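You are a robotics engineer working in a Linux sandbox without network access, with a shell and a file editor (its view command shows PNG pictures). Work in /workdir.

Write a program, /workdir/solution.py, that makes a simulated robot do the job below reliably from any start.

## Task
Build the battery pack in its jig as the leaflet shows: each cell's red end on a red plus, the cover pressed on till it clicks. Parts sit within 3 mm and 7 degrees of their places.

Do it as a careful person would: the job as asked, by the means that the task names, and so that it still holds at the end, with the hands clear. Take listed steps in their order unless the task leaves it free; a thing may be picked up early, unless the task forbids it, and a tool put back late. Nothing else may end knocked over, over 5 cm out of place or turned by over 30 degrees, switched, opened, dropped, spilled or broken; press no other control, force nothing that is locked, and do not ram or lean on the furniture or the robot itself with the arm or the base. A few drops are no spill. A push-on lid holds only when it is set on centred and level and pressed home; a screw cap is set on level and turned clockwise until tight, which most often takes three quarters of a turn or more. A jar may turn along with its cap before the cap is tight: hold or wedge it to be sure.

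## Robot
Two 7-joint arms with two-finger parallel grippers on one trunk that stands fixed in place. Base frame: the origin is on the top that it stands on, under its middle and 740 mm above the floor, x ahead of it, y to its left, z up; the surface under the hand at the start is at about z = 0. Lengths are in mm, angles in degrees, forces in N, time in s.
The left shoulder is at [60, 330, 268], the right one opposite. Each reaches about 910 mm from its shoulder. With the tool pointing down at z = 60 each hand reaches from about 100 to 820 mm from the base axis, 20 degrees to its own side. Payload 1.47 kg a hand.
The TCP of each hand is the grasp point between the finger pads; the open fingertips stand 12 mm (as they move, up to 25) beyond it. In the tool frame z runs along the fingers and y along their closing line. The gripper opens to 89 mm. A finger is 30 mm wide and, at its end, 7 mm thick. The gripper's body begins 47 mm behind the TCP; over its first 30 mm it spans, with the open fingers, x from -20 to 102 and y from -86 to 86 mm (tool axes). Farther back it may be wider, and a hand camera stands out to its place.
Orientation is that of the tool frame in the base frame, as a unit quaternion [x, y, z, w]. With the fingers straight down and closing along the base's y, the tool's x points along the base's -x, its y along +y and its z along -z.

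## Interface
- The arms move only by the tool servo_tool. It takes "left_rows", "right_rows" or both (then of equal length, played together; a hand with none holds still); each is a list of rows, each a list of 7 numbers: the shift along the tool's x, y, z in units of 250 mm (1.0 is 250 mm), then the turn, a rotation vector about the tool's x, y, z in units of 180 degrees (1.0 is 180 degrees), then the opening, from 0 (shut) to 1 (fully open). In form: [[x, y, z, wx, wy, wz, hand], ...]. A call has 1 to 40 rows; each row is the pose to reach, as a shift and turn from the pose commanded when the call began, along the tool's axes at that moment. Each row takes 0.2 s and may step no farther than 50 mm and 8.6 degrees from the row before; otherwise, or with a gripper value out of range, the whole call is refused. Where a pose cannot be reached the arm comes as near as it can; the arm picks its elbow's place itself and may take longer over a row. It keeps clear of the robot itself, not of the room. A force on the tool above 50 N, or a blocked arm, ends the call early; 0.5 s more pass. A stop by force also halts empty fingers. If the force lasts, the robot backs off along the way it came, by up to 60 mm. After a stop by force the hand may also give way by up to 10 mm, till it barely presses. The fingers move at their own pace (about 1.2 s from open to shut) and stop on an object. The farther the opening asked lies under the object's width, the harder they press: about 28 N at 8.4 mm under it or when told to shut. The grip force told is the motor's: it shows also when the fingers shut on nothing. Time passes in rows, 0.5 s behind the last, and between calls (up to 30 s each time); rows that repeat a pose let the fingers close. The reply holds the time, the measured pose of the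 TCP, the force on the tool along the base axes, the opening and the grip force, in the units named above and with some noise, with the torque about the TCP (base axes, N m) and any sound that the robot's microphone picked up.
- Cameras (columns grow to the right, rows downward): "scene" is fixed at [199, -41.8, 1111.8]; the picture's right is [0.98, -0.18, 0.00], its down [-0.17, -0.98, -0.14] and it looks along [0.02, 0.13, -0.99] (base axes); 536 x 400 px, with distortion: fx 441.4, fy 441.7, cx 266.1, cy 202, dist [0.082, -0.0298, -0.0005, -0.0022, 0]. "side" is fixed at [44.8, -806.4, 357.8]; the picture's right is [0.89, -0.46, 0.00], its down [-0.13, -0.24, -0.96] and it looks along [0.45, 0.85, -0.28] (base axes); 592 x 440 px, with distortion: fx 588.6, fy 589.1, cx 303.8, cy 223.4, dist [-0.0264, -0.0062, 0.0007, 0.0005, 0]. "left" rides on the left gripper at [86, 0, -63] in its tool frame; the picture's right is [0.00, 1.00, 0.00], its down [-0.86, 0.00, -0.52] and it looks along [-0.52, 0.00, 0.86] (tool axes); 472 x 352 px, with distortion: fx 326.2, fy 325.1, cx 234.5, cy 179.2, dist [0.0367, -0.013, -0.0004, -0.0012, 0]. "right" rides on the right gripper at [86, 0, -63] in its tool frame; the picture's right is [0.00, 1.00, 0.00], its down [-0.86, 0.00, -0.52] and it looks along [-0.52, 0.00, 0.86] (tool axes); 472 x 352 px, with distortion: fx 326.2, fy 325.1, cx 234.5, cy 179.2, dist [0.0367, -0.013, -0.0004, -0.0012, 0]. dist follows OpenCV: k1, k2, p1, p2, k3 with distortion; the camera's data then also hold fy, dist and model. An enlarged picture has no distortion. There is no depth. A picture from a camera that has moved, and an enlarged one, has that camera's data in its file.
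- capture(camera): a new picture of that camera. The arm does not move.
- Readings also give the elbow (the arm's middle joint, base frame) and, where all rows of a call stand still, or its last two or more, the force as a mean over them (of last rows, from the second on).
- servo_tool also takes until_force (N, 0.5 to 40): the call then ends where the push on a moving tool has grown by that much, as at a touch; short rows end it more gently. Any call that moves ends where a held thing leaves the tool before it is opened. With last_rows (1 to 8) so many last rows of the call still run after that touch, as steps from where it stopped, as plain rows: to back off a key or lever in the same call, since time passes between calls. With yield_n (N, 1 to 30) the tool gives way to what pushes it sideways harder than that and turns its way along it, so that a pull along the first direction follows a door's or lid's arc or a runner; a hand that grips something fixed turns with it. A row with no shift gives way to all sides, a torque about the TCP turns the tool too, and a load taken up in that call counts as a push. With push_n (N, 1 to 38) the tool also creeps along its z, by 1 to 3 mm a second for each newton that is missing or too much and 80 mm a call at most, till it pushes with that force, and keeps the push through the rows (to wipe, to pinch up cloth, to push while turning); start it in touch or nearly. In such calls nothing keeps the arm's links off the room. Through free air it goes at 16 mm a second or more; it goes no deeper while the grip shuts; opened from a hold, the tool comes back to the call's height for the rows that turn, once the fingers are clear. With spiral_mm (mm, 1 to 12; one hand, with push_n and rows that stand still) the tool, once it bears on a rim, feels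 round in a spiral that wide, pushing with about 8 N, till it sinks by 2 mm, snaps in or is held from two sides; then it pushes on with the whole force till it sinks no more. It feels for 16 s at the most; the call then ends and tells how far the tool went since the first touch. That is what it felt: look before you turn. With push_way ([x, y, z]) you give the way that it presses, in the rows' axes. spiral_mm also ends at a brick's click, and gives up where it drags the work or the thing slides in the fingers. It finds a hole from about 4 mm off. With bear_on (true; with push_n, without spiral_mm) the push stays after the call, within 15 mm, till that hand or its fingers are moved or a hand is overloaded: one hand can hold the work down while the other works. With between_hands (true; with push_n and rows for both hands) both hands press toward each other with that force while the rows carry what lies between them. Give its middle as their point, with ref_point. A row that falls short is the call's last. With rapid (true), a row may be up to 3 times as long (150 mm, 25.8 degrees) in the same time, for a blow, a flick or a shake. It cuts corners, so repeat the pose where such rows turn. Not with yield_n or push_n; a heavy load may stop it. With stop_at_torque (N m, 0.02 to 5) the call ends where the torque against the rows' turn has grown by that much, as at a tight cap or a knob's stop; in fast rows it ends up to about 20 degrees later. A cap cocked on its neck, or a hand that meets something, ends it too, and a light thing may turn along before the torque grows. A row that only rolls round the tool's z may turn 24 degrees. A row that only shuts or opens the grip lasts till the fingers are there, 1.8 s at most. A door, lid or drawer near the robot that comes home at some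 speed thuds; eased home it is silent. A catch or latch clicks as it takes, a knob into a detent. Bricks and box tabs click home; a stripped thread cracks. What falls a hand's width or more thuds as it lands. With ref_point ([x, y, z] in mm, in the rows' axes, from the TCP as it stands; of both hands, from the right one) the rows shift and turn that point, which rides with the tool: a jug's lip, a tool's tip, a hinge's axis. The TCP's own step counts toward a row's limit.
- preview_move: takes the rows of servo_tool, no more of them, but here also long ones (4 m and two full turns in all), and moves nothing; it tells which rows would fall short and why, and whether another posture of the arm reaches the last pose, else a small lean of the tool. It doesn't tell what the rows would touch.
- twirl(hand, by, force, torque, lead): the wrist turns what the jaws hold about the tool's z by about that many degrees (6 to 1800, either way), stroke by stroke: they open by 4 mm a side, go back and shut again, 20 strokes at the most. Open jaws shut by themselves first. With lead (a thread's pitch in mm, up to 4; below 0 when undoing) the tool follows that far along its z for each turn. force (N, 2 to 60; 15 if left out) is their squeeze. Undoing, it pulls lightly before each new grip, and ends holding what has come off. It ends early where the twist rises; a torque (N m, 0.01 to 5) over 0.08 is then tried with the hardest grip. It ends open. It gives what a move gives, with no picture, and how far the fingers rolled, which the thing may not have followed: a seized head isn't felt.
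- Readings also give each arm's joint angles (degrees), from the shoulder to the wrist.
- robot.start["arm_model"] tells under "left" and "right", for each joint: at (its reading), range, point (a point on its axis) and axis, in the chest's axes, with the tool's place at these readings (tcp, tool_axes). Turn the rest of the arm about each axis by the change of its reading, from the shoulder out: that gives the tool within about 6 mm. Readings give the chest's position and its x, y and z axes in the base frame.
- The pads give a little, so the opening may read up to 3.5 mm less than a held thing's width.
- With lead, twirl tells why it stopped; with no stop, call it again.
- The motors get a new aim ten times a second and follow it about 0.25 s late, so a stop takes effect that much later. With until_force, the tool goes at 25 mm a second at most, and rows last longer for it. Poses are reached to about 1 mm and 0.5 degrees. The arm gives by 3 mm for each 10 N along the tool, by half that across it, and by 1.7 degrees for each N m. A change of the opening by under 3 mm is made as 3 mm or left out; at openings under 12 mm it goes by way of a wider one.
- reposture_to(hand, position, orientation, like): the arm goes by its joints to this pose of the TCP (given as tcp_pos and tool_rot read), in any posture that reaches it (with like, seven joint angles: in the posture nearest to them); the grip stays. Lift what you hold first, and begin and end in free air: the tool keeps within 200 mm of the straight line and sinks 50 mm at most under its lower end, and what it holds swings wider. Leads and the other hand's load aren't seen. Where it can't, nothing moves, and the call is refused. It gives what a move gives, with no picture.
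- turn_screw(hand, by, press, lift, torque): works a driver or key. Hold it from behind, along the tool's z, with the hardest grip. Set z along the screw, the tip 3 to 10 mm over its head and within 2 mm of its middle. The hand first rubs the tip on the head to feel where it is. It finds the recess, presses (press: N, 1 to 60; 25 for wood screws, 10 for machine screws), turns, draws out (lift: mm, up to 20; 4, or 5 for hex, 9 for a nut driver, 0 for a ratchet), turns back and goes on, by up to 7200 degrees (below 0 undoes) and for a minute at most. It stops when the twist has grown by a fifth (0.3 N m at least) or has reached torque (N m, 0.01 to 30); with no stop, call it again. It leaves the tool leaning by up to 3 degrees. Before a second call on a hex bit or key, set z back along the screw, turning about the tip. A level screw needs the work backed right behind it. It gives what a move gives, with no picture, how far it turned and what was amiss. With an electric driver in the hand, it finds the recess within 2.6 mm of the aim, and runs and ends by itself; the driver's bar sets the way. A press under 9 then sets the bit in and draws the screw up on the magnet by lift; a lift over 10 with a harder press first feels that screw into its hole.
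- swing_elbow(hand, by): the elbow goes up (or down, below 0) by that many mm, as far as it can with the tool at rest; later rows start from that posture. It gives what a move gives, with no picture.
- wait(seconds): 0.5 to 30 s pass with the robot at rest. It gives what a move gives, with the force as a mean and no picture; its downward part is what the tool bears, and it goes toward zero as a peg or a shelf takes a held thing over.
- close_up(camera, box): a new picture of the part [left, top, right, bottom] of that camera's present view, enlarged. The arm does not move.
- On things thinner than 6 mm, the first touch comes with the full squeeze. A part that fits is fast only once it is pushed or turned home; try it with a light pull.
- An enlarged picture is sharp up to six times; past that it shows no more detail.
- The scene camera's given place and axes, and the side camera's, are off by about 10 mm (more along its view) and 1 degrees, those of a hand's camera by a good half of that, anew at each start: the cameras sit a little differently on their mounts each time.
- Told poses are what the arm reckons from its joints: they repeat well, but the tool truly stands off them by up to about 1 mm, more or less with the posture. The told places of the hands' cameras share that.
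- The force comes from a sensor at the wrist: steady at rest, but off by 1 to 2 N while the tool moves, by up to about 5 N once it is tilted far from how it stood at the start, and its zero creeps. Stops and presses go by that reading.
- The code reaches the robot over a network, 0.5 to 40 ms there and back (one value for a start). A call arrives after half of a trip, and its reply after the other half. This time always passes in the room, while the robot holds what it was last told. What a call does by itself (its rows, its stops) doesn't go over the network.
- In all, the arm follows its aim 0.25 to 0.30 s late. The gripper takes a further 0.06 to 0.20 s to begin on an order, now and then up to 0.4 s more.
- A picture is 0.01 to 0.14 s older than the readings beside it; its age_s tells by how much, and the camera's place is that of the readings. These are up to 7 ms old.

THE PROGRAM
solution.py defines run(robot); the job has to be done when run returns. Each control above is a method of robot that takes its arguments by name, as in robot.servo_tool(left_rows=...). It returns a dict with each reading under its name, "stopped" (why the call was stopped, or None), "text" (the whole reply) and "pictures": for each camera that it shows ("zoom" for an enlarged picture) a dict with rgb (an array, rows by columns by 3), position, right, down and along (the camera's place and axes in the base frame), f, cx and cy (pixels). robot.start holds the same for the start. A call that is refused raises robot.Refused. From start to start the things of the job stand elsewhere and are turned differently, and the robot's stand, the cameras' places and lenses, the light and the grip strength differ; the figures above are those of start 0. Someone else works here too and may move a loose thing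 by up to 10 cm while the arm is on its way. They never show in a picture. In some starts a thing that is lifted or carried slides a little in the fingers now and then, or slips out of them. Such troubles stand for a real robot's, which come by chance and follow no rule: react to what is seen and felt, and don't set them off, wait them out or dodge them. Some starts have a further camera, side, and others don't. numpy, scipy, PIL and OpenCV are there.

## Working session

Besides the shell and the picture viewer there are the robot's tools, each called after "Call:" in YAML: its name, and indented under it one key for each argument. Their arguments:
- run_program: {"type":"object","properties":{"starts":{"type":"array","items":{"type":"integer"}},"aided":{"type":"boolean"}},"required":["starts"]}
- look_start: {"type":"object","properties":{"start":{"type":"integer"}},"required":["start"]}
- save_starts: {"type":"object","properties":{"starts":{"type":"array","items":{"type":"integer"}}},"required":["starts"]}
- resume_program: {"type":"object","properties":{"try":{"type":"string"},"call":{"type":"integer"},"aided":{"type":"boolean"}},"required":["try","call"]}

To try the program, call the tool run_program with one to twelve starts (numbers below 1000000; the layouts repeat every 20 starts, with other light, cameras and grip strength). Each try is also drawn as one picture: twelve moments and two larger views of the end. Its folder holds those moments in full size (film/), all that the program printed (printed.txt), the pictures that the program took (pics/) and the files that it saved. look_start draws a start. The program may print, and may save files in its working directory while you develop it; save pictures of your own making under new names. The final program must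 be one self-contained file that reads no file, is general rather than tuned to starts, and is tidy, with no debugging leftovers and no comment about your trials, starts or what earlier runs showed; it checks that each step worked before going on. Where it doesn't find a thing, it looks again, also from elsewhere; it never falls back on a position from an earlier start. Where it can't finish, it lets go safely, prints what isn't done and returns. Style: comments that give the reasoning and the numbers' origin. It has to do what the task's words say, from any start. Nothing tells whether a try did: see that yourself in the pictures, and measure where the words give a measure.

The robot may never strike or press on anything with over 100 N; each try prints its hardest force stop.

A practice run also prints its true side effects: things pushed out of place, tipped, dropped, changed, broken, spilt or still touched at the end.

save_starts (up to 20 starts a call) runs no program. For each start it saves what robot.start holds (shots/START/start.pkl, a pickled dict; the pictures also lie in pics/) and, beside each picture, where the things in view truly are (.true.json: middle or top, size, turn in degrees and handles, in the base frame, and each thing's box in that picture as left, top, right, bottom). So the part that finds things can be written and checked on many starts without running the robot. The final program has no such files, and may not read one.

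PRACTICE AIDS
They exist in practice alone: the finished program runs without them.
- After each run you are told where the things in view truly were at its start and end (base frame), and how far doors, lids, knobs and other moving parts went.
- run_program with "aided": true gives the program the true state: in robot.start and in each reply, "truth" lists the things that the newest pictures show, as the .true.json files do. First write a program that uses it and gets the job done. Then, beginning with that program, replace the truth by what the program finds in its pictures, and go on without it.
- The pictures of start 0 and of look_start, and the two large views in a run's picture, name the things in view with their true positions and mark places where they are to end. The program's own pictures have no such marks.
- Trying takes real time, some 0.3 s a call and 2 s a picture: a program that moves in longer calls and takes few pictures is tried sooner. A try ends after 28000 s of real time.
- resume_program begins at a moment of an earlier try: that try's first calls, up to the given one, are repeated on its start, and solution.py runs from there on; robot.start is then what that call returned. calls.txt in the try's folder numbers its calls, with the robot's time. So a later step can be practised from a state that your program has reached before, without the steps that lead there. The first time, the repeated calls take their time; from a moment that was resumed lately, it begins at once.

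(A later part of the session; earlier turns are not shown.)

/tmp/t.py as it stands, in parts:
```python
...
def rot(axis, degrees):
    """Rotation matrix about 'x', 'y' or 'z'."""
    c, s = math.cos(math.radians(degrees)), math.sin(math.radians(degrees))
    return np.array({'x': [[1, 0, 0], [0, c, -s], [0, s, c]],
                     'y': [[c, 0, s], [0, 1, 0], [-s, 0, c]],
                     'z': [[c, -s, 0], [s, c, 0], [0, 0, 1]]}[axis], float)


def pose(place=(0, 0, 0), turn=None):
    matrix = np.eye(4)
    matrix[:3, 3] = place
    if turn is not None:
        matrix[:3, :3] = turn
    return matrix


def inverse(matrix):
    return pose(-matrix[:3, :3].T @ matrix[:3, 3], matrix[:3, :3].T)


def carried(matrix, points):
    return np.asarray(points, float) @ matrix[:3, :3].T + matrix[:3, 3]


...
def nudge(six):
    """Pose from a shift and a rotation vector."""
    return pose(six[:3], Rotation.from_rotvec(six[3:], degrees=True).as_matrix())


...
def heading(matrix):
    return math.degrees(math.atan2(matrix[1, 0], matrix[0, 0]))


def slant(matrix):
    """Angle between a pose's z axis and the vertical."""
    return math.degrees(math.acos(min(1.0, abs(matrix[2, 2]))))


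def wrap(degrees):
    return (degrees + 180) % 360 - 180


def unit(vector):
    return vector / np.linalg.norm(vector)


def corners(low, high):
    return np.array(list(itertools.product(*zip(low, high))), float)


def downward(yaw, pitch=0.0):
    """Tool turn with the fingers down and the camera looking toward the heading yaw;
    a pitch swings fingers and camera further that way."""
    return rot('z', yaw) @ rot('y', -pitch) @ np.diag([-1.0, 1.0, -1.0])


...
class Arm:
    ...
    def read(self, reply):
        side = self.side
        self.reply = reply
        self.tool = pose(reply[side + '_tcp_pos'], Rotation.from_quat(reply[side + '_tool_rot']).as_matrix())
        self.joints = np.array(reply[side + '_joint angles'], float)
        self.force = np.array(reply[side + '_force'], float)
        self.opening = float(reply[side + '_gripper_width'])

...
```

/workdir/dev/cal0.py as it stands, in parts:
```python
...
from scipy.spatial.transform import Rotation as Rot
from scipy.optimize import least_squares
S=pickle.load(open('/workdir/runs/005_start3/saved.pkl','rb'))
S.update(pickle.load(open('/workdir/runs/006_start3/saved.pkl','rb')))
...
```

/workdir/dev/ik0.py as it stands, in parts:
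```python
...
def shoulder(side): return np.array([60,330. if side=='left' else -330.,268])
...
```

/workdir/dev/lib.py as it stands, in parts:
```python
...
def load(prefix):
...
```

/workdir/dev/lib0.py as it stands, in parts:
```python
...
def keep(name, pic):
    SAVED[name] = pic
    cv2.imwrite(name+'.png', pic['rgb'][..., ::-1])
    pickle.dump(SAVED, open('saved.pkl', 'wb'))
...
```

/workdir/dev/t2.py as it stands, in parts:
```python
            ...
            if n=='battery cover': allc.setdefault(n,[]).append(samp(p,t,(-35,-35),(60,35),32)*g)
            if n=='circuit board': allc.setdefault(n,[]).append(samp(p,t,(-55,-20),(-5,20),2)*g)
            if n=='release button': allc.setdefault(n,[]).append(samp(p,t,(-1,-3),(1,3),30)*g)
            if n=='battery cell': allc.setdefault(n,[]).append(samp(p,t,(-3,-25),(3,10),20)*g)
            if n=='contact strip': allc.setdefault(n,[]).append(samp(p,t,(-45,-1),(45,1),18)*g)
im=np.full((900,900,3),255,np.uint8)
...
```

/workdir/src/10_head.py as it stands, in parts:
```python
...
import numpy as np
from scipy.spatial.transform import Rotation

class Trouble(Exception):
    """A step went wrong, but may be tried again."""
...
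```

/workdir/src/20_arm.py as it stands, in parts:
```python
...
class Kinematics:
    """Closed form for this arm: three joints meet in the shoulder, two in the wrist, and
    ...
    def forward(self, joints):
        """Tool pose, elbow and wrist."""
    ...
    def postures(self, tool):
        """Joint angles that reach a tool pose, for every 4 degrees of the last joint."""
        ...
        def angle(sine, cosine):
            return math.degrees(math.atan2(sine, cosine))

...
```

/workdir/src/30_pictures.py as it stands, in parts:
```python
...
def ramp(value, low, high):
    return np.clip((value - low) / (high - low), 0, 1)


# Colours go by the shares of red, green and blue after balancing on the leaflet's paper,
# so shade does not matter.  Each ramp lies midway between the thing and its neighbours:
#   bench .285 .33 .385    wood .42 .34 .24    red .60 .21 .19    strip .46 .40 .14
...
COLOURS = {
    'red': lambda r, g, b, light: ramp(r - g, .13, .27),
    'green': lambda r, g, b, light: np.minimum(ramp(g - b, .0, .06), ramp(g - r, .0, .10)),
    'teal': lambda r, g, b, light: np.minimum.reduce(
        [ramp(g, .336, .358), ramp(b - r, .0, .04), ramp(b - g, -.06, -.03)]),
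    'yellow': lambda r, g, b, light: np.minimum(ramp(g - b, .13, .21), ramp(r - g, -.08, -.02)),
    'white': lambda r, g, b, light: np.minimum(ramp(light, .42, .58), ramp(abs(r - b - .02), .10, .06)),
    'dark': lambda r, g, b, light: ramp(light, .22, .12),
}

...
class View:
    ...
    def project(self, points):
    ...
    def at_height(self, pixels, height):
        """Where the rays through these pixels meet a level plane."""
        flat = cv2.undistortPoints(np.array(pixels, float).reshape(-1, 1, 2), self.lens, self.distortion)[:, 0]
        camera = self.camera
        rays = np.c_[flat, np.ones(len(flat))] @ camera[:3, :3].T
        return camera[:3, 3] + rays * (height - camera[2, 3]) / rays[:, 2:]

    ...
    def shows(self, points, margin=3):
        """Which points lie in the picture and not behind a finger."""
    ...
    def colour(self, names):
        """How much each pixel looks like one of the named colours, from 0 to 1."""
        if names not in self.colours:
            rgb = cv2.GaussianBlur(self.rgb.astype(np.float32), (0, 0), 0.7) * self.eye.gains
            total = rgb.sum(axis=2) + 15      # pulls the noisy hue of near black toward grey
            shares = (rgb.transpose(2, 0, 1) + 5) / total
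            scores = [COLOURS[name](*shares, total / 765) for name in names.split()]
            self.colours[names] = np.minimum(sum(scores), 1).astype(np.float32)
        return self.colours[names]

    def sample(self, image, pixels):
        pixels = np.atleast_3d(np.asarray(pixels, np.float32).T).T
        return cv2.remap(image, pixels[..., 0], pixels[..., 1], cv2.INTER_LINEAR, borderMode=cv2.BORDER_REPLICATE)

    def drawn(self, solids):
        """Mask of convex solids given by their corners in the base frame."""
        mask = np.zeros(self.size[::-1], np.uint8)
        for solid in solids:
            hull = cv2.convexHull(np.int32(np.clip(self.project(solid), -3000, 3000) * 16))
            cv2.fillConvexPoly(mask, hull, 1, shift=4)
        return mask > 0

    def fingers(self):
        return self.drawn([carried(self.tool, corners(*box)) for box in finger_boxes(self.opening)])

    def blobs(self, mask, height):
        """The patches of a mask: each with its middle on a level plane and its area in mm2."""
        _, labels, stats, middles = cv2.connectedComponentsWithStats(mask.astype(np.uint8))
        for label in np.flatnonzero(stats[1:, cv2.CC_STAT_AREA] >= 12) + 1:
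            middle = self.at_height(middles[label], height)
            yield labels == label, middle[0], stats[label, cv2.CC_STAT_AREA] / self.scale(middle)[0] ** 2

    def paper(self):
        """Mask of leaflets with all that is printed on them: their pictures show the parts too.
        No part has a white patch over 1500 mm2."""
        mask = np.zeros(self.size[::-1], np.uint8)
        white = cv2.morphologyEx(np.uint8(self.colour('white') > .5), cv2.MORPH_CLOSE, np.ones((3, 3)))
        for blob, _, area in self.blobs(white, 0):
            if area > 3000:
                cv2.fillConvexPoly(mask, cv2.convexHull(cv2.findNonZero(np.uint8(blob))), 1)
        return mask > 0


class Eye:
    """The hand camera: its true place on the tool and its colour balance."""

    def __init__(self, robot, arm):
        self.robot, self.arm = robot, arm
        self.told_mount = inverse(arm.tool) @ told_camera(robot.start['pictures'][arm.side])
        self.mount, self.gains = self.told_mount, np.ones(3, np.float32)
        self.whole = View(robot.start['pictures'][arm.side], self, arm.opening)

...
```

View /workdir/pics/m.png

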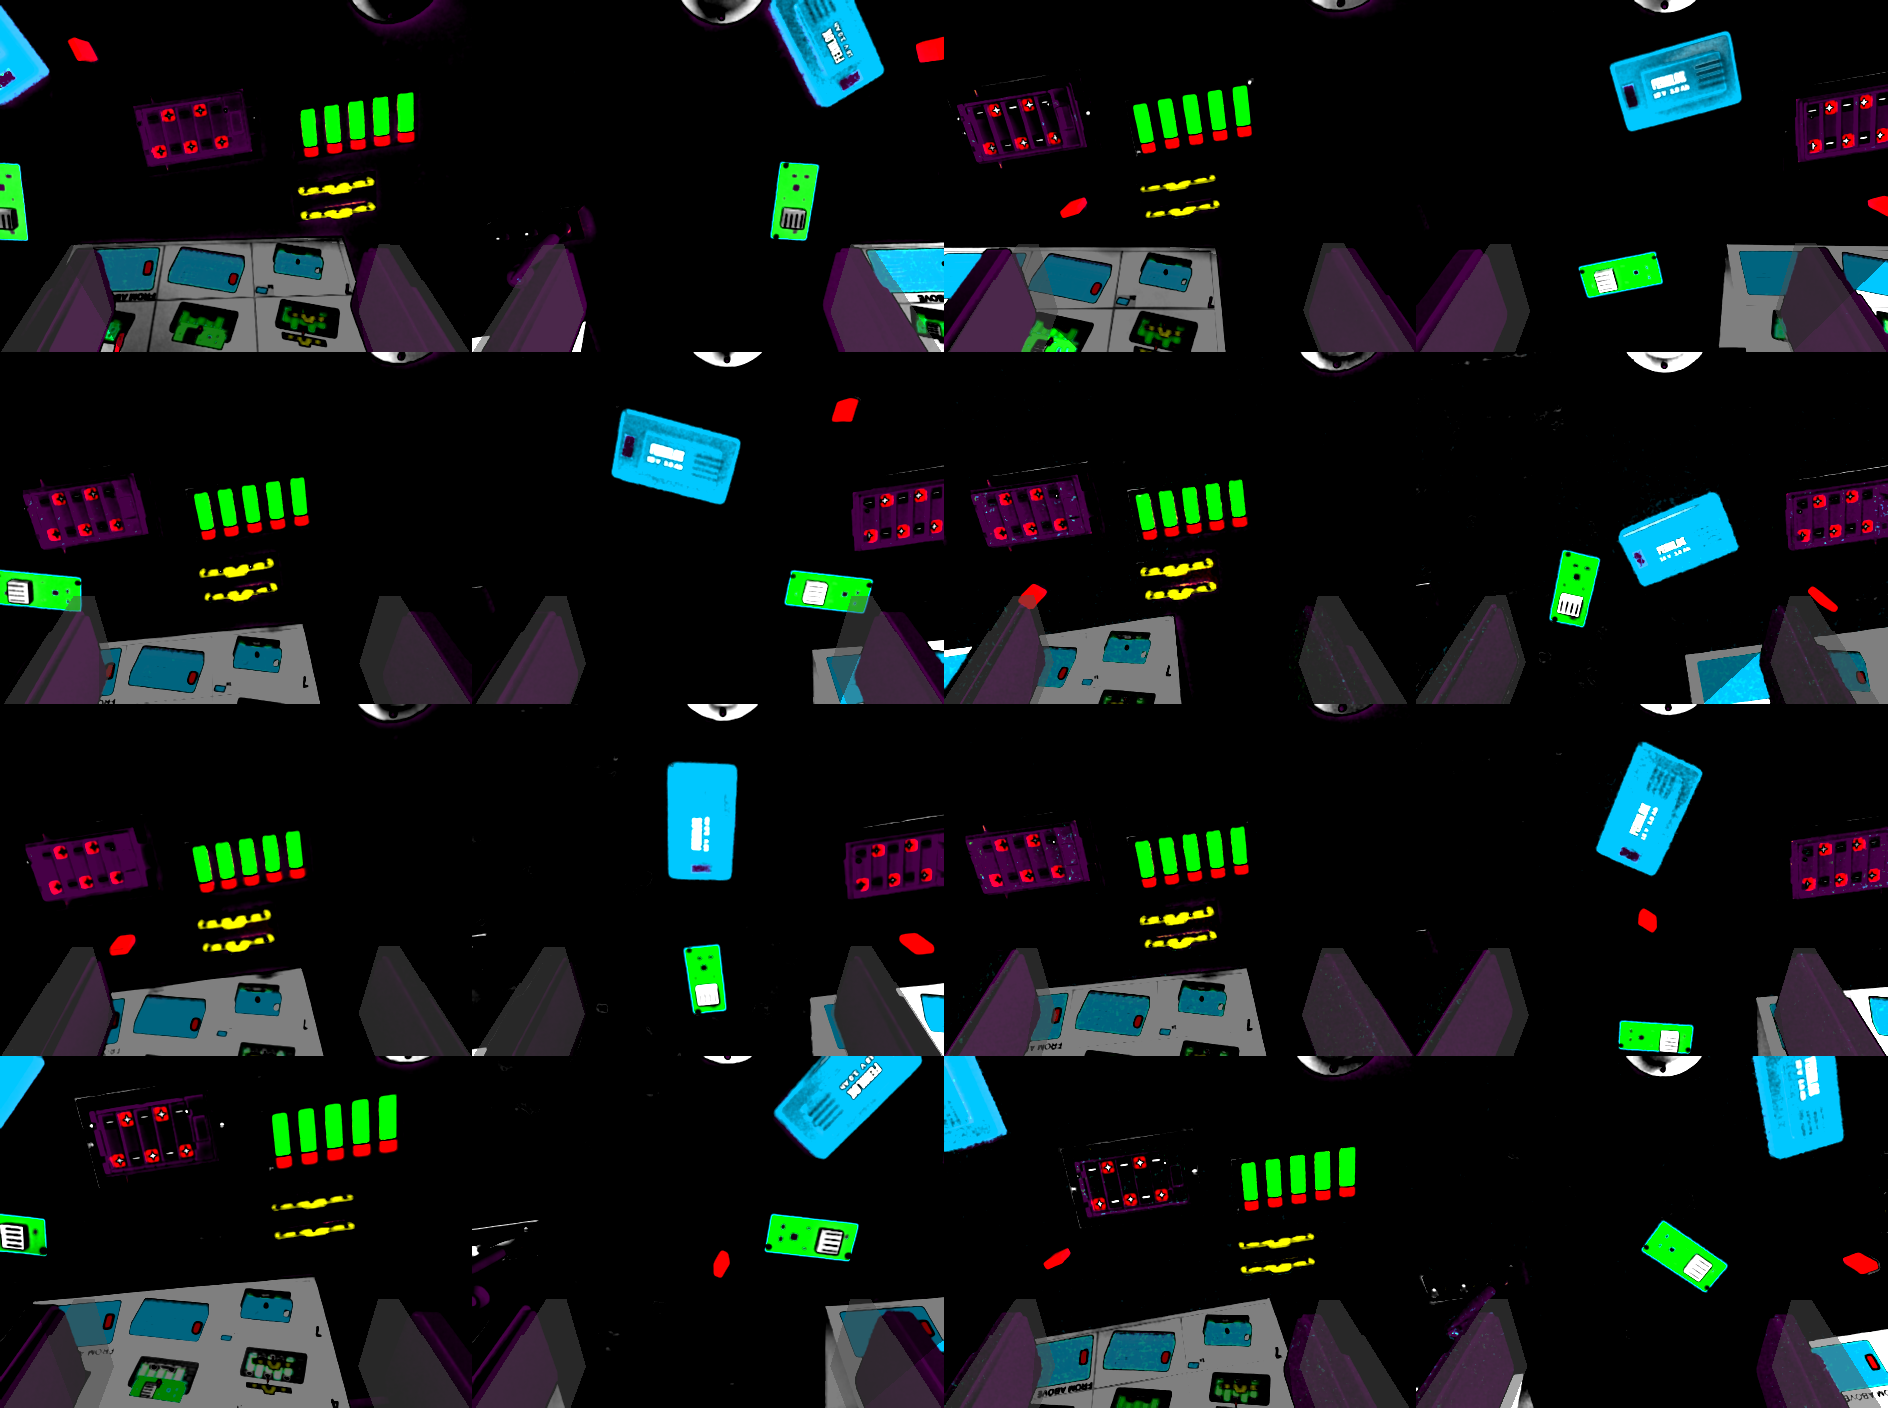

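```bash
cd /workdir && python3 - <<'E'
s=open('src/30_pictures.py').read()
s=s.replace("""    'white': lambda r, g, b, light: np.minimum(ramp(light, .42, .58), ramp(abs(r - b - .02), .10, .06)),
    'dark': lambda r, g, b, light: ramp(light, .22, .12),
""","""    'bench': lambda r, g, b, light: np.minimum(ramp(b - r, .04, .06), ramp(g, .35, .34)),
    'white': lambda r, g, b, light: np.minimum.reduce(
        [ramp(light, 1.1, 1.4), ramp(r - g, -.035, -.02), ramp(r - b, .12, .09)]),
    'dark': lambda r, g, b, light: ramp(light, .65, .4),
""")
s=s.replace("""            scores = [COLOURS[name](*shares, total / 765) for name in names.split()]
""","""            bench = total[COLOURS['bench'](*shares, 1) > .5]
            level = np.median(bench) if bench.size > total.size / 20 else 300      # usual exposure
            scores = [COLOURS[name](*shares, total / level) for name in names.split()]
""")
s=s.replace("so shade does not matter.  Each ramp","so shade does not matter, and by light: brightness as a multiple of the bench's.\n# Each ramp")
i=s.index("    def paper(self):"); j=s.index("class Eye:")
s=s[:i].rstrip()+"\n\n\n"+s[j:]
open('src/30_pictures.py','w').write(s)
E
cat > src/40_parts.py <<'E'


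# -------------------------------------------------------------------------------- parts

def slab(half_x, half_y, heights, radius=0.0, x=0.0):
    """Corners of a level block with rounded upright edges."""
    arc = [(half_x - radius + radius * math.cos(a), half_y - radius + radius * math.sin(a))
           for a in np.linspace(0, math.pi / 2, 4 if radius else 1)]
    return np.array([(x + u * sx, v * sy, z) for u, v in arc for sx in (1, -1) for sy in (1, -1) for z in heights])


def barrel(rings):
    """Corners of a round body along y, from (y, radius) pairs."""
    return np.array([(radius * math.cos(a), y, radius * math.sin(a))
                     for y, radius in rings for a in np.linspace(0, 2 * math.pi, 32, endpoint=False)])


class Part:
    """A kind of part.  Its solids are convex and make up its outline; the patch, of another
    colour, tells its ends apart; rests are the poses it may lie in, apart from its heading."""

    def __init__(self, name, colour, solids, rests, patch=None, patch_colour=None):
        self.name, self.colour, self.solids, self.rests = name, colour, solids, rests
        self.patch, self.patch_colour = patch, patch_colour
        self.points = np.vstack(solids + ([] if patch is None else [patch]))
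        self.low, self.high = self.points.min(axis=0), self.points.max(axis=0)
        self.middle = (self.low + self.high) / 2
        self.box = corners(self.low, self.high)


CELL = Part('cell', 'green red', [barrel([(-32.5, 8.5), (-31.7, 9.2), (31.7, 9.2), (32.5, 8.5)])],
            rests=[pose((0, 0, 15.2)), pose((0, 0, 9.2))],      # in the rack, on the bench
            patch=barrel([(18.8, 9.2), (32.5, 9.2)]), patch_colour='red')
STRIP = Part('contact strip', 'yellow', [slab(53, 1.3, (0, 19)), slab(13, 1.3, (18, 32))],
             rests=[pose((0, 0, 4)), pose((0, 16, 1.6), rot('x', 90))])      # in the stand, flat
BOARD = Part('circuit board', 'green', [slab(61.7, 28, (0, 2))], rests=[pose()],
             patch=slab(15, 17, (2, 13), x=23.5), patch_colour='white')
BUTTON = Part('release button', 'red', [np.vstack([slab(6, 13, (0, 42)), slab(3, 10, (46,))])],
              rests=[pose(), pose((-23, 0, 6), rot('y', 90)), pose((0, 23, 13), rot('x', 90))])
COVER = Part('cover', 'teal', [np.vstack([slab(76, 43.5, (0, 27), 5), slab(73, 40.5, (30,), 4)]),
                               slab(48, 23.2, (30, 42), x=8), slab(45, 26, (39, 42), x=5)],
             rests=[pose()], patch=slab(8, 15.2, (30,), x=-60.4), patch_colour='dark')


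def outline(part, place, view):
    """Points on the visible outline, 2 mm apart, and their outward directions in the picture."""
    flats = [np.float32(view.project(carried(place, solid))) for solid in part.solids]
    hulls = [cv2.convexHull(flat, returnPoints=False)[:, 0] for flat in flats]
    points, normals = [], []
    for k, (solid, flat, hull) in enumerate(zip(part.solids, flats, hulls)):
        for a, b in zip(hull, np.roll(hull, -1)):
            count = max(1, round(np.linalg.norm(solid[b] - solid[a]) / 2))
            edge = solid[a] + np.outer((np.arange(count) + .5) / count, solid[b] - solid[a])
            normal = unit(np.array([flat[b, 1] - flat[a, 1], flat[a, 0] - flat[b, 0]]) + 1e-9)
            outside = view.project(carried(place, edge)) + normal
            for point, pixel in zip(edge, outside):
                if all(cv2.pointPolygonTest(flats[other][hulls[other]], tuple(pixel), False) < 0
                       for other in range(len(flats)) if other != k):
                    points.append(point)
                    normals.append(normal)
    points, normals = np.array(points), np.array(normals)
    shown = view.shows(carried(place, points))
    return points[shown], normals[shown]


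def edges(part, place, view, reach):
    """Searches across the outline, reach mm either way, for where the part's colour ends.
    Gives the points, their normals, the pixels found and whether an edge was there."""
    points, normals = outline(part, place, view)
    if not len(points):
        return points, normals, normals, np.zeros(0, bool)
    pixels = view.project(carried(place, points))
    scale = view.scale(carried(place, [part.middle]))[0]
    span, width = max(4, round(2 * reach * scale)), max(4, round(1.4 * scale))      # in half pixels
    steps = np.arange(-span - width + .5, span + width) / 2
    profiles = view.sample(view.colour(part.colour), pixels[:, None] + steps[:, None] * normals[:, None])
    sums = np.pad(profiles.cumsum(axis=1), ((0, 0), (1, 0)))
    falls = (2 * sums[:, width:-width] - sums[:, :-2 * width] - sums[:, 2 * width:]) / width
    shifts = np.arange(-span, span + 1)
    best = (falls * (1 - .3 * (shifts / span) ** 2)).argmax(axis=1)
    peak = np.maximum(falls - .7 * falls[np.arange(len(best)), best][:, None], 0)
    peak *= abs(shifts - shifts[best][:, None]) <= width
    shift = (peak * shifts).sum(axis=1) / (peak.sum(axis=1) + 1e-9) / 2
    return points, normals, pixels + shift[:, None] * normals, falls.max(axis=1) > .3


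def fit(part, views, guess, spread, frame=None, reaches=(6, 4, 2, 1.2, 1.2)):
    """Moves a part's outline onto its edges in the pictures.  spread says how far the guess
    may be off along and about the axes of frame (the base if none).  Gives the pose and
    the share of the outline that then lies on an edge."""
    frame = pose(carried(guess, part.middle)) if frame is None else frame
    local = inverse(frame) @ guess
    six, spread = np.zeros(6), np.array(spread, float)

    def misses(values, found):
        place = frame @ nudge(values) @ local
        return np.concatenate([((view.project(carried(place, points)) - pixels) * normals).sum(axis=1)
                               / view.scale(carried(place, points))
                               for view, (points, normals, pixels, _) in zip(views, found)])

    for reach in reaches:
        found = [edges(part, frame @ nudge(six) @ local, view, reach) for view in views]
        there = np.concatenate([entry[3] for entry in found])
        if there.sum() < 6:
            return guess, 0.0
        for _ in range(3):
            miss = misses(six, found)
            slopes = np.array([misses(six + step, found) - miss for step in np.eye(6) * .05]).T / .05
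            # An edge is good to about 0.3 mm; neighbouring points err together.
            weights = there / (1 + (miss / (reach / 3)) ** 2) ** 2 / .3 ** 2 / max(1, there.sum() / 40)
            normal = slopes.T @ (slopes * weights[:, None]) + np.diag(spread ** -2)
            six -= np.linalg.solve(normal, slopes.T @ (weights * miss) + six / spread ** 2)
    place = frame @ nudge(six) @ local
    near = max(.5, 1 / views[0].scale(carried(place, [part.middle]))[0])
    return place, (there & (abs(misses(six, found)) < near)).mean()


def likeness(part, place, view, blob, hidden):
    """Overlap of the part's picture with a blob, as a share of both together."""
    body = view.drawn([carried(place, solid) for solid in part.solids])
    if part.patch is None:
        return (body & blob).sum() / max(1, ((body | blob) & ~hidden).sum())
    patch = view.drawn([carried(place, part.patch)])
    marked = view.colour(part.patch_colour) > .5
    plain = blob & ~marked if part.patch_colour in part.colour else blob
    agree = (body & ~patch & plain).sum() + (patch & marked & ~hidden).sum()
    return agree / max(1, ((body | patch | blob) & ~hidden).sum())


def sightings(part, view):
    """Poses in which a picture shows this kind of part, each with a score up to 1."""
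    hidden = view.fingers()
    kernel = np.ones((3, 3) if part is not STRIP else (5, 5))      # a strip is cut up by its discs
    mask = cv2.morphologyEx(np.uint8((view.colour(part.colour) > .5) & ~hidden), cv2.MORPH_CLOSE, kernel)
    sides = np.sort(part.high - part.low)
    found = []
    for blob, _, area in view.blobs(mask, 10):
        if not .25 * sides[0] * sides[1] < area < 2.5 * sides[1] * sides[2]:
            continue
        rim = np.zeros(blob.shape, np.uint8)
        cv2.fillConvexPoly(rim, cv2.convexHull(cv2.findNonZero(np.uint8(blob))), 1)
        moments = cv2.moments(rim, True)
        pixel = moments['m10'] / moments['m00'], moments['m01'] / moments['m00']
        for rest in part.rests:
            middle = carried(rest, part.middle)
            ground = view.at_height(pixel, middle[2])[0]
            tries = [pose(ground, rot('z', yaw)) @ pose(-middle) @ rest for yaw in range(0, 360, 10)]
            place = max(tries, key=lambda place: likeness(part, place, view, blob, hidden))
            if likeness(part, place, view, blob, hidden) > .3:
                place, support = fit(part, [view], place, (20, 20, .05, .05, .05, 15), reaches=(12, 8, 5, 3, 2))
                seen = view.shows(carried(place, part.box)).mean()
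                found.append((likeness(part, place, view, blob, hidden) * (.6 + .3 * support + .1 * seen), place))
    return found
E
cat > dev/t5.py <<'E'
exec(open('/workdir/dev/lib.py').read())
import time
N={'cell':'battery cell','contact strip':'contact strip','circuit board':'circuit board','release button':'release button','cover':'battery cover'}
for k in map(int,sys.argv[1:]):
    log,arm,eye,vs=load(f'008_start{k}')
    tr={(t['name'],tuple(t['centre'])):t for v in vs[:5] for t in v.truth}.values()
    for P in (CELL,STRIP,BOARD,BUTTON,COVER):
        t0=time.time()
        F=sorted([(s,i,M) for i,v in enumerate(vs[:5]) for s,M in sightings(P,v)],key=lambda a:-a[0]); keep=[]
        for s,i,M in F:
            c=carried(M,P.middle)
            if all(np.linalg.norm(c-d)>20 for d in keep):
                keep.append(c)
                if s<.35: continue
                t=min([t for t in tr if t['name']==N[P.name]],key=lambda t:np.linalg.norm(c-t['centre']))
                print(k,P.name,'%.2f'%s,i,c-t['centre'],'%.0f'%wrap(heading(M)-t['yaw']),'%.0f'%slant(M))
        print('   t %.1f'%(time.time()-t0))
E
python3 dev/t5.py 0 7
```

```text
0 cell 0.90 1 [ 5.7  -1.55 -5.8 ] 0 0
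0 cell 0.89 1 [ 5.28 -0.92 -5.8 ] 0 0
0 cell 0.89 1 [ 4.92 -1.67 -5.8 ] 1 0
0 cell 0.88 1 [ 4.95 -2.07 -5.8 ] 1 0
0 cell 0.86 1 [ 5.42 -1.3  -5.8 ] 0 0
0 cell 0.53 0 [613.61 -26.63  -5.8 ] -7 0
0 cell 0.47 0 [586.34 -76.19   0.2 ] -9 0
0 cell 0.46 0 [ 580.62 -118.89   -5.8 ] -12 0
0 cell 0.39 0 [ 532.65 -354.56   -5.8 ] 153 0
0 cell 0.37 0 [ 347.02 -292.63    0.2 ] -89 0
   t 2.1
0 contact strip 0.76 1 [ 4.71 -2.45  0.  ] -180 0
0 contact strip 0.62 1 [ 2.47 -2.74  0.  ] -179 0
   t 0.4
0 circuit board 0.74 1 [ 0.83  4.05 -0.5 ] 0 0
   t 0.6
0 release button 0.83 3 [  1.12  10.1  -17.  ] 12 90
0 release button 0.72 3 [ 2.79 -6.05 -0.  ] -0 0
0 release button 0.44 1 [466.55  -0.1    0.  ] -46 0
0 release button 0.43 2 [466.66  82.67   0.  ] -12 0
   t 1.3
0 cover 0.85 2 [ 5.    0.32 -0.01] -0 0
0 cover 0.42 2 [323.45 167.29   0.  ] 60 0
   t 0.6
7 cell 0.88 1 [-1.1  -2.65  0.2 ] 0 0
7 cell 0.87 1 [ 0.15 -1.36 -5.8 ] 1 0
7 cell 0.87 2 [ 1.01 -0.52 -5.8 ] -0 0
7 cell 0.86 1 [ 0.13 -1.65 -5.8 ] 0 0
7 cell 0.86 1 [ 1.1 -1.5 -5.8] 0 0
7 cell 0.46 0 [ 664.72 -247.91    0.2 ] -25 0
7 cell 0.45 0 [ 678.45 -209.1     0.2 ] -24 0
7 cell 0.43 0 [ 703.86 -169.68   -5.8 ] -22 0
7 cell 0.42 4 [ 376.59 -230.87    0.2 ] -105 0
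   t 2.8
7 contact strip 0.77 1 [-0.56 -0.13  0.  ] 180 0
7 contact strip 0.62 1 [-3.05 -0.51 -0.  ] -179 0
7 contact strip 0.39 0 [  6.32   4.75 -18.4 ] 0 90
   t 0.4
7 circuit board 0.76 4 [ 3.69 -0.25 -0.51] 0 0
   t 0.5
7 release button 0.84 1 [  7.22  -8.24 -17.  ] -75 90
7 release button 0.83 0 [ 1.11  0.44 -0.  ] -172 0
7 release button 0.65 2 [-113.39  316.22   -0.  ] -155 0
7 release button 0.65 0 [-119.36  231.87    0.  ] 136 0
7 release button 0.58 0 [-115.52    7.65    0.  ] 135 0
7 release button 0.51 4 [ -9.71   9.32 -17.  ] 123 90
7 release button 0.49 0 [-114.56  203.47    0.  ] 127 0
7 release button 0.35 0 [-108.87  173.27    0.  ] 114 0
   t 1.6
7 cover 0.92 3 [-2.02 -3.03 -0.01] -0 0
7 cover 0.55 3 [248.77  94.98   0.  ] 166 0
7 cover 0.43 4 [220.1  122.62   0.  ] 166 0
7 cover 0.43 0 [233.41  80.14  -0.  ] 166 0
   t 0.7
```

```bash
cd /workdir && cat > src/50_jig.py <<'E'


# ---------------------------------------------------------------------------------- jig

# The shell's frame lies on the bench under its middle: x points away from the button's
# pocket, y toward the side with three plus marks.
BAYS = 9.1 + 22.3 * np.arange(-2, 3)
FLOOR = 10.8
MARKS = np.array([(x, y, FLOOR) for x in BAYS for y in (24.2, -24.2)])
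PLUSES = MARKS[[0, 3, 4, 7, 8]]


def find_shell(view):
    """The shell's pose from the zigzag of its five red squares (16 mm wide), or None.
    The leaflet's picture of it fails the test of size or has no wood around it."""
    red = cv2.morphologyEx(np.uint8(view.colour('red') > .4), cv2.MORPH_CLOSE, np.ones((5, 5)))
    spots = np.array([middle for _, middle, area in view.blobs(red, FLOOR) if 90 < area < 400])
    for first, last in itertools.permutations(spots, 2):
        if abs(np.linalg.norm(last - first) - (BAYS[4] - BAYS[0])) < 5:
            turn = rot('z', math.degrees(math.atan2(*(last - first)[1::-1])))
            shell = pose((first + last) / 2 - turn @ PLUSES[2], turn)
            misses = np.linalg.norm(carried(shell, PLUSES)[:, None] - spots, axis=2).min(axis=1)
            plate = view.project(carried(shell, [(x, y, 7) for x in (-60, -20, 20, 60) for y in (-51, 51)]))
            if misses.max() < 5 and view.sample(view.colour('wood'), plate).mean() > .5:
                return shell
    return None


def find_marks(view, shell):
    """The white plus and minus marks in a picture: their places in the shell and their pixels."""
    rgb = cv2.GaussianBlur(view.rgb.astype(np.float32), (0, 0), 0.7)
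    pale = rgb[..., 1:].min(axis=2)      # low on red, on grey and on black
    inside = view.drawn([carried(shell, slab(57, 35, (FLOOR,), x=BAYS[2]))])
    if not inside.any():
        return []
    brightest = np.percentile(pale[inside], 99)
    bars = carried(shell, np.vstack([MARKS + (x, y, 0) for x in (-8, 8) for y in (-8, 8)]))
    whole = view.shows(bars).reshape(4, -1).all(axis=0)
    found = []
    for blob, middle, area in view.blobs(pale > .72 * brightest, FLOOR):
        distances = np.linalg.norm(carried(shell, MARKS) - middle, axis=1)
        k = distances.argmin()
        if whole[k] and distances[k] < 10 and 15 < area < 60:      # a minus has 27 mm2, a plus 48
            found.append((MARKS[k], np.argwhere(blob).mean(axis=0)[::-1]))
    return found


def calibrate(eye, views, shell):
    """Finds the shell and the camera's true mount together, from the marks in several views.
    Gives the shell's pose and the marks' remaining scatter in mm."""
    found = [(view, *map(np.array, zip(*marks))) for view in views if (marks := find_marks(view, shell))]
    if sum(len(entry[1]) for entry in found) < 12:
        raise Trouble('too few marks of the shell were seen')

    def misses(values):
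        eye.mount = eye.told_mount @ nudge(values[:6])
        place = shell @ pose((*values[6:8], 0), rot('z', values[8]))
        gaps = [(view.project(carried(place, marks)) - pixels) / view.scale(carried(place, marks))[:, None]
                for view, marks, pixels in found]
        # The mount is stated to be off by about 6 mm and 0.6 degrees; a mark is good to 0.3 mm.
        return np.r_[np.concatenate(gaps).ravel(), values[:6] / (6, 6, 6, .6, .6, .6) * .3]

    values = least_squares(misses, np.zeros(9), loss='soft_l1', f_scale=.4).x
    dbg('cal', values, [len(e[1]) for e in found])
    return shell @ pose((*values[6:8], 0), rot('z', values[8])), np.sqrt((misses(values)[:-6] ** 2).mean())
E
python3 - <<'E'
s=open('/workdir/src/10_head.py').read()
s=s.replace("from scipy.spatial","from scipy.optimize import least_squares\nfrom scipy.spatial")
open('/workdir/src/10_head.py','w').write(s)
s=open('/workdir/src/30_pictures.py').read()
s=s.replace("    'bench':","    'wood': lambda r, g, b, light: np.minimum(ramp(r - b, .06, .12), ramp(r - g, .2, .15)),\n    'bench':")
open('/workdir/src/30_pictures.py','w').write(s)
E
cat > dev/t6.py <<'E'
exec(open('/workdir/dev/lib.py').read())
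dbg=print
for k in (0,1,3,7,10,15,16,19):
    log,arm,eye,vs=load(f'008_start{k}')
    t=[t for v in vs[:5] for t in v.truth if 'shell' in t['name']][0]
    S=[find_shell(v) for v in vs[:5]]
    print(k,[None if s is None else np.r_[s[:2,3]-t['centre'][:2],heading(s)] for s in S])
    s=[s for s in S if s is not None][0]
    for it in range(2): s,e=calibrate(eye,vs[5:],s)
    print('  ->',s[:2,3]-t['centre'][:2],'%.2f'%heading(s),'%.2f'%e)
    for v in vs[5:]:
        m=find_marks(v,s)
        if m:
            d=np.array([carried(inverse(s),v.at_height(px,FLOOR))[0]-mk for mk,px in m]); mk=np.array([a for a,b in m])
            print('     ',d.mean(0)[:2],d.std(0)[:2],'scale %.4f'%np.polyfit(mk[:,0],d[:,0],1)[0])
E
python3 dev/t6.py
```

```text
0 [None, array([  4.63,  -0.47, -80.97]), array([  3.28,  -1.81, -80.77]), None, None]
cal [  0.98  -0.63 -10.05   0.12   0.05   0.02  -1.48  -2.71   0.14] [5, 5, 6, 5, 6]
cal [  0.98  -0.63 -10.04   0.12   0.05   0.02  -0.    -0.     0.  ] [5, 5, 6, 5, 6]
  -> [1.72 0.57] -80.83 0.14
      [ 0.12 -0.07] [0.04 0.09] scale 0.0003
      [-0.01  0.  ] [0.04 0.04] scale -0.0010
      [-0.1   0.12] [0.12 0.06] scale -0.0047
      [ 0.   -0.14] [0.15 0.07] scale 0.0038
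      [-0.06  0.04] [0.24 0.08] scale 0.0024
1 [None, array([ -1.47,  -7.91, -81.38]), array([ -3.35,  -1.41, -80.75]), array([ -4.73,   6.46, -80.99]), None]
cal [ 2.81  2.61  7.03  0.   -0.11 -0.09 -7.03  3.09  0.76] [4, 4, 6]
cal [ 2.87  2.62  6.74 -0.01 -0.12 -0.1  -0.03 -0.03  0.01] [4, 5, 6, 4, 6]
  -> [ 0.5  -0.48] -80.60 0.09
      [-0.    0.02] [0.08 0.04] scale 0.0030
      [-0.01  0.  ] [0.04 0.03] scale -0.0009
      [-0.06  0.02] [0.22 0.03] scale -0.0064
      [-0.03 -0.06] [0.06 0.03] scale 0.0009
      [0.04 0.  ] [0.1  0.02] scale 0.0034
3 [None, array([ -0.53,  -3.67, -81.32]), array([ -0.25,   4.16, -81.07]), array([ -1.03,  13.34, -81.49]), None]
cal [-2.47  0.44  6.45 -0.1  -0.26 -0.07 -3.2   1.32  0.27] [5, 5, 6, 5, 6]
cal [-2.47  0.42  6.21 -0.12 -0.26 -0.08 -0.02  0.   -0.02] [4, 5, 6, 4, 6]
  -> [ 0.29 -0.29] -81.07 0.18
      [-0.17 -0.08] [0.31 0.05] scale -0.0097
      [-0. -0.] [0.05 0.02] scale 0.0016
      [-0.   -0.14] [0.19 0.09] scale -0.0038
      [0.29 0.13] [0.1  0.03] scale 0.0035
      [-0.13  0.09] [0.1  0.05] scale 0.0051
7 [None, array([ -1.43,  -1.34, -81.17]), array([ -0.87,  -1.59, -81.3 ]), array([ -1.23,  -0.73, -81.43]), None]
cal [ 5.41 -2.08 -7.63 -0.32 -0.41 -0.28 -2.2   1.27  0.35] [5, 5, 6, 5, 6]
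cal [ 5.41 -2.07 -7.62 -0.32 -0.41 -0.28 -0.    0.   -0.  ] [5, 5, 6, 5, 6]
  -> [-0.52  1.03] -80.82 0.12
      [-0.2   0.05] [0.16 0.04] scale -0.0030
      [-0.01 -0.01] [0.05 0.05] scale -0.0010
      [ 0.04 -0.09] [0.18 0.09] scale -0.0036
      [-0.01 -0.04] [0.07 0.04] scale 0.0021
      [0.12 0.06] [0.04 0.04] scale 0.0018
10 [None, array([  0.13,  -3.25, -80.69]), array([ -0.91,  -0.1 , -80.91]), array([ -3.12,   0.64, -81.  ]), None]
cal [-1.6  -0.95 -5.4  -0.33  0.16  0.13 -3.48  1.27 -0.4 ] [5, 5, 6, 5, 6]
cal [-1.6  -0.94 -5.39 -0.33  0.16  0.13  0.    0.    0.  ] [5, 5, 6, 5, 6]
  -> [0.82 0.38] -81.09 0.09
      [ 0.09 -0.  ] [0.1  0.08] scale 0.0004
      [-0.   -0.01] [0.09 0.07] scale 0.0016
      [-0.07  0.03] [0.05 0.12] scale -0.0002
      [ 0.05 -0.03] [0.04 0.03] scale 0.0005
      [-0.07  0.  ] [0.1  0.07] scale 0.0045
15 [None, array([ -8.85,  -5.2 , -81.9 ]), array([ -6.32,  -1.04, -81.63]), array([ -5.06,   4.94, -82.04]), None]Traceback (most recent call last):
  File "/workdir/dev/t6.py", line 9, in <module>
    for it in range(2): s,e=calibrate(eye,vs[5:],s)
                            ~~~~~~~~~^^^^^^^^^^^^^^
  File "<string>", line 629, in calibrate
Trouble: too few marks of the shell were seen
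```

```bash
cd /workdir && python3 - <<'E'
s=open('src/50_jig.py').read()
s=s.replace('''def find_shell(view):
    """The shell's pose from the zigzag of its five red squares (16 mm wide), or None.
    The leaflet's picture of it fails the test of size or has no wood around it."""
    red = cv2.morphologyEx(np.uint8(view.colour('red') > .4), cv2.MORPH_CLOSE, np.ones((5, 5)))
    spots = np.array([middle for _, middle, area in view.blobs(red, FLOOR) if 90 < area < 400])
''','''def find_shell(view):
    """The shell's pose from the zigzag of its five red squares (16 mm wide), or None.
    The leaflet's picture of it has another size and no wood around it."""
    red = cv2.morphologyEx(np.uint8(view.colour('red') > .4), cv2.MORPH_CLOSE, np.ones((5, 5)))
    spots = np.array([middle for _, middle, area in view.blobs(red, FLOOR) if 90 < area < 400])
''')
s=s.replace("abs(np.linalg.norm(last - first) - (BAYS[4] - BAYS[0])) < 5","abs(np.linalg.norm(last - first) - (BAYS[4] - BAYS[0])) < 9")
s=s.replace("misses.max() < 5 and view.sample(view.colour('wood'), plate).mean() > .5","misses.max() < 6 and view.sample(view.colour('wood'), plate).mean() > .3")
s=s.replace('''def find_marks(view, shell):
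    """The white plus and minus marks in a picture: their places in the shell and their pixels."""
''','''def find_marks(view):
    """The white plus and minus marks in a picture: their places in the shell and their pixels."""
    shell = find_shell(view)
    if shell is None:
        return []
''')
s=s.replace('''    if not inside.any():
        return []
''','')
s=s.replace("find_marks(view, shell))]","find_marks(view))]")
s=s.replace("if sum(len(entry[1]) for entry in found) < 12:","if len(found) < 3:")
open('src/50_jig.py','w').write(s)

s=open('src/20_arm.py').read()
s=s.replace('''        found = []
        for q7 in range(-172, 173, 4):
''','''        outward = self.tool.T @ tool[:3, :3].T @ np.r_[tool[:2, 3] - self.shoulder[:2], 0]
        flat = -angle(outward[1], outward[0])      # puts the whole arm into one upright plane
        found = []
        for q7 in np.arange(flat % 4 - 176, 176, 4):
''')
open('src/20_arm.py','w').write(s)
E
cat > dev/t7.py <<'E'
exec(open('/workdir/dev/lib.py').read())
log,arm,eye,vs=load('008_start0'); K=arm.kinematics
for yaw in (9,-81,99,189):
    qs=K.postures(pose((260,70,100),downward(yaw))); print(min(qs,key=lambda q:abs(q[4])+abs(q[2])))
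L=Kinematics(log[0][2],'left'); print(L.forward(np.array([0,-10,0,35,0,120,146.])))
print(K.limits.T, K.upper,K.fore,K.hand)
for r in (120,140,160,180,200,220,240):
  for z in (55,150):
    qs=K.postures(pose((60+r,-330,z),downward(20)))
    st=[q for q in qs if abs(q[4])<90]; fl=[q for q in qs if abs(q[4])>=90]
    f=lambda qs: (len(qs),max(qs,key=lambda q:K.forward(q)[1][2]-abs(q[2])*.2).round()) if qs else None
    print(r,z,f(st),f(fl))
E
python3 dev/t7.py; cat runs/007_start16/printed.txt | head -60
```

```text
[  63.37    6.76    0.05  131.89   -0.01   41.35 -125.57]
[ 63.37   6.76   0.05 131.89  -0.01  41.35 -35.57]
[ 63.37   6.76   0.05 131.89  -0.01  41.35 144.43]
[ 63.37   6.76   0.05 131.89  -0.01  41.35  54.43]
(array([[ -0.68,   0.46,   0.57, 339.16],
       [  0.56,   0.83,   0.  , 329.94],
       [ -0.48,   0.32,  -0.82, 750.15],
       [  0.  ,   0.  ,   0.  ,   1.  ]]), array([ 60.8 , 330.02, 565.48]), array([135.28, 329.96, 908.66]))
[[-175. -116. -175.   -3. -175.  -95. -175.]
 [ 175.  118.  175.  181.  175.  178.  175.]] [ 52.47  -0.03 293.06] [-77.53  -0.   342.51] [-76.11   0.09 246.77]
120 55 None (80, array([ 17., -18., -12., 169., 172., -29.,  -8.]))
120 150 (26, array([ -33., -100.,   28.,  179.,   28.,  101.,  128.])) (88, array([ 21., -36., -12., 162., 171., -54.,  -4.]))
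140 55 None (92, array([ 21., -14., -16., 165., 172., -29.,  -8.]))
140 150 (48, array([ -8., -84.,   8., 179.,   8.,  85., 152.])) (88, array([ 17., -31., -11., 158., 173., -52.,  -8.]))
160 55 None (88, array([ 28., -10., -23., 161., 171., -29.,  -8.]))
160 150 (55, array([  0., -74.,  -0., 177.,  -0.,  77., 160.])) (84, array([ 19., -26., -14., 155., 172., -51.,  -8.]))
180 55 (4, array([ -49., -102.,   80.,  179.,   80.,  102.,  112.])) (84, array([ 40.,  -7., -36., 157., 171., -29.,  -8.]))
180 150 (57, array([  0., -66.,  -0., 175.,  -0.,  71., 160.])) (80, array([ 22., -22., -17., 151., 172., -50.,  -8.]))
200 55 (24, array([-33., -50.,  52., 179.,  51.,  51., 128.])) (80, array([ 66.,  -5., -62., 153., 171., -30.,  -8.]))
200 150 (57, array([  0., -58.,  -0., 172.,  -0.,  65., 160.])) (76, array([ 27., -18., -21., 148., 171., -49.,  -8.]))
220 55 (45, array([  0., -32.,  -0., 178.,  -0.,  34., 160.])) (80, array([-76.,   5.,  80., 149., 170., -30.,  -8.]))
220 150 (57, array([  0., -51.,  -0., 170.,  -0.,  61., 160.])) (76, array([ 33., -15., -28., 144., 171., -49.,  -8.]))
240 55 (45, array([  0., -26.,  -0., 175.,  -0.,  31., 160.])) (76, array([-48.,   7.,  52., 145., 170., -31.,  -8.]))
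240 150 (57, array([  0., -44.,  -0., 167.,  -0.,  58., 160.])) (72, array([ 44., -11., -38., 140., 171., -49.,  -8.]))
left jump [212.4 274.5 637.1] err [-0.4 -0.1 -0.4] want [  20.  -15.    0.   50.    0.  150. -160.] got [  22.  -15.   -1.   50.   -0.  150. -159.] dt 6.8 None
right jump [208.  24. 120.] err [-0.2 -0.3 -0.1] want [ 65.  -7.   2. 144.   0.  43. -32.] got [ 62.  -7.   5. 144.   1.  43. -32.] dt 3.6 None
move [208.  24.  90.] [-0.1, 0.2, 0.4, -0.09, 0.07, 0.24]
   wait [-0.1, 0.0, 0.1, -0.09, 0.07, 0.24]
   fix [-0.2, 0.0, 0.1, -0.09, 0.07, 0.24] [ 0.1  0.  -0.1]
   fix [0.5, 0.3, 0.0, -0.09, 0.07, 0.24] [ 0.3  0.  -0.2]
   fix [-0.3, -0.3, 0.0, -0.09, 0.07, 0.24] [-0.2 -0.3 -0.2]
move [208.  24.  70.] [-0.2, -0.2, 0.0, -0.09, 0.07, 0.24]
   wait [-0.2, -0.3, -0.1, -0.09, 0.07, 0.24]
   fix [0.5, 0.3, 0.1, -0.09, 0.07, 0.24] [0.2 0.3 0.1]
   fix [-0.4, -0.2, -0.4, -0.09, 0.07, 0.24] [-0.3  0.   0. ]
   fix [0.6, 0.3, 0.9, -0.09, 0.07, 0.24] [0.1 0.2 0.4]
move [230.  24.  70.] [0.1, 0.0, -0.3, -0.09, 0.07, 0.24]
   wait [-0.3, 0.0, -0.3, -0.09, 0.07, 0.24]
   fix [-0.3, 0.0, -0.3, -0.09, 0.07, 0.24] [0.3 0.  0.3]
   fix [0.7, 0.6, 0.6, -0.09, 0.07, 0.24] [0.6 0.  0.6]
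   fix [0.1, -0.8, -0.5, -0.09, 0.07, 0.24] [-0.1 -0.6  0. ]
move [208.  24.  70.] [0.1, 0.3, -0.1, -0.16, -0.01, 0.24]
   wait [0.2, 0.2, -0.2, -0.09, 0.07, 0.24]
   fix [0.2, 0.2, -0.2, -0.09, 0.07, 0.24] [-0.2 -0.2  0.2]
   fix [-0.8, -0.2, 0.7, -0.09, 0.07, 0.24] [-0.4 -0.4  0.4]
   fix [0.4, 0.0, -0.2, -0.09, 0.07, 0.24] [ 0.4 -0.2 -0.3]
move [208.  50.  70.] [-0.3, 0.2, 0.3, -0.09, 0.07, 0.24]
   wait [-0.2, -0.2, 0.2, -0.09, 0.07, 0.24]
   fix [0.7, 0.4, 0.3, -0.09, 0.07, 0.24] [ 0.2  0.2 -0.2]
   fix [-0.3, -0.2, -0.9, -0.09, 0.07, 0.24] [-0.5 -0.2 -0.5]
   fix [-0.4, -0.3, 0.1, -0.09, 0.07, 0.24] [-0.2  0.   0.4]
move [208.  24.  70.] [0.1, 0.1, -0.1, 0.0, 0.0, 0.08]
   wait [0.0, 0.1, -0.1, -0.09, 0.07, 0.24]
   fix [0.0, 0.1, -0.1, -0.09, 0.07, 0.24] [ 0.  -0.1  0.1]
   fix [0.0, 0.1, -0.1, -0.09, 0.07, 0.24] [ 0.  -0.2  0.2]
   fix [0.0, 0.1, -0.1, -0.09, 0.07, 0.24] [ 0.  -0.3  0.3]
down 68 [0.0, 0.2, 0.9, -0.09, 0.07, 0.24]
down 66 [0.6, -0.5, 0.4, -0.09, 0.07, 0.24]
down 64 [-0.3, -0.8, 0.3, -0.09, 0.07, 0.24]
down 60 [-0.2, -0.6, 0.5, -0.09, 0.07, 0.24]
down 56 [-0.2, -0.5, -0.1, -0.09, 0.07, 0.24]
down 50 [-0.3, -0.6, 0.3, -0.09, 0.07, 0.24]
right jump [205. 230. 130.] err [-0.1  0.8  0.3] want [ 77.  26.  -1.  98.   1.  55. -24.] got [ 76.  26.  -1.  98.   0.  56. -24.] dt 1.6 None
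right to [192. 316.  90.] at [195.2 294.5  99. ] f [ 0.2  0.  -0.4] w 74.0 q [77.6, 40.4, 0.3, 80.7, -0.2, 58.8, -21.1] None
right hand would fall short: row 5, 6 (row 5: the arm would meet the robot's body; short by 4.0 mm and 0.0 degrees; no clear posture reaches the last pose from here; it does with the tool turned by [-2.0, 15.0, 0.0] degrees about the base axes) ['stopped', 'text', 'right hand would fall short', 'pictures']
right to [192. 316.  50.] at [196.  294.6  59.9] f [ 0.   0.  -0.2] w 74.0 q [77.3, 43.5, 0.6, 82.3, -0.5, 54.0, -21.0] None
right to [205. 230. 130.] at [208.1 208.7 139.4] f [ 0.2 -0.1 -0.4] w 74.0 q [73.7, 21.8, 1.0, 103.5, -0.4, 54.5, -24.2] None
right jump [205. 230. 130.] err [0.3 1.4 0.5] want [ 77.  26.  -1.  98.   1.  55. 156.] got [ 77.  26.  -2.  98.   1.  56. 156.] dt 4.2 None
right to [192. 316.  90.] at [194.7 294.4 100. ] f [ 0.2  0.2 -0.1] w 74.0 q [78.7, 40.3, -1.1, 80.8, 0.7, 58.9, 158.4] None
right hand would fall short: row 6 (row 6: the arm would meet the robot's body; short by 12.0 mm and 0.0 degrees; no clear posture reaches the last pose from here; it does with the tool turned by [-2.0, 15.0, 0.0] degrees about the base axes) ['stopped', 'text', 'right hand would fall short', 'pictures']
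right to [192. 316.  50.] at [195.5 295.3  60.3] f [ 0.2  0.2 -0.2] w 74.0 q [78.6, 43.7, -1.1, 81.9, 0.9, 54.5, 158.3] None
right to [205. 230. 130.] at [207.9 207.7 140.3] f [0.4 0.2 0. ] w 74.0 q [76.3, 21.7, -1.9, 103.5, 0.8, 54.8, 155.1] None
right hand would fall short: row 2 (row 2: the arm would meet the other arm; short by 553.0 mm and 0.0 degrees; no clear posture reaches the last pose from here)
```

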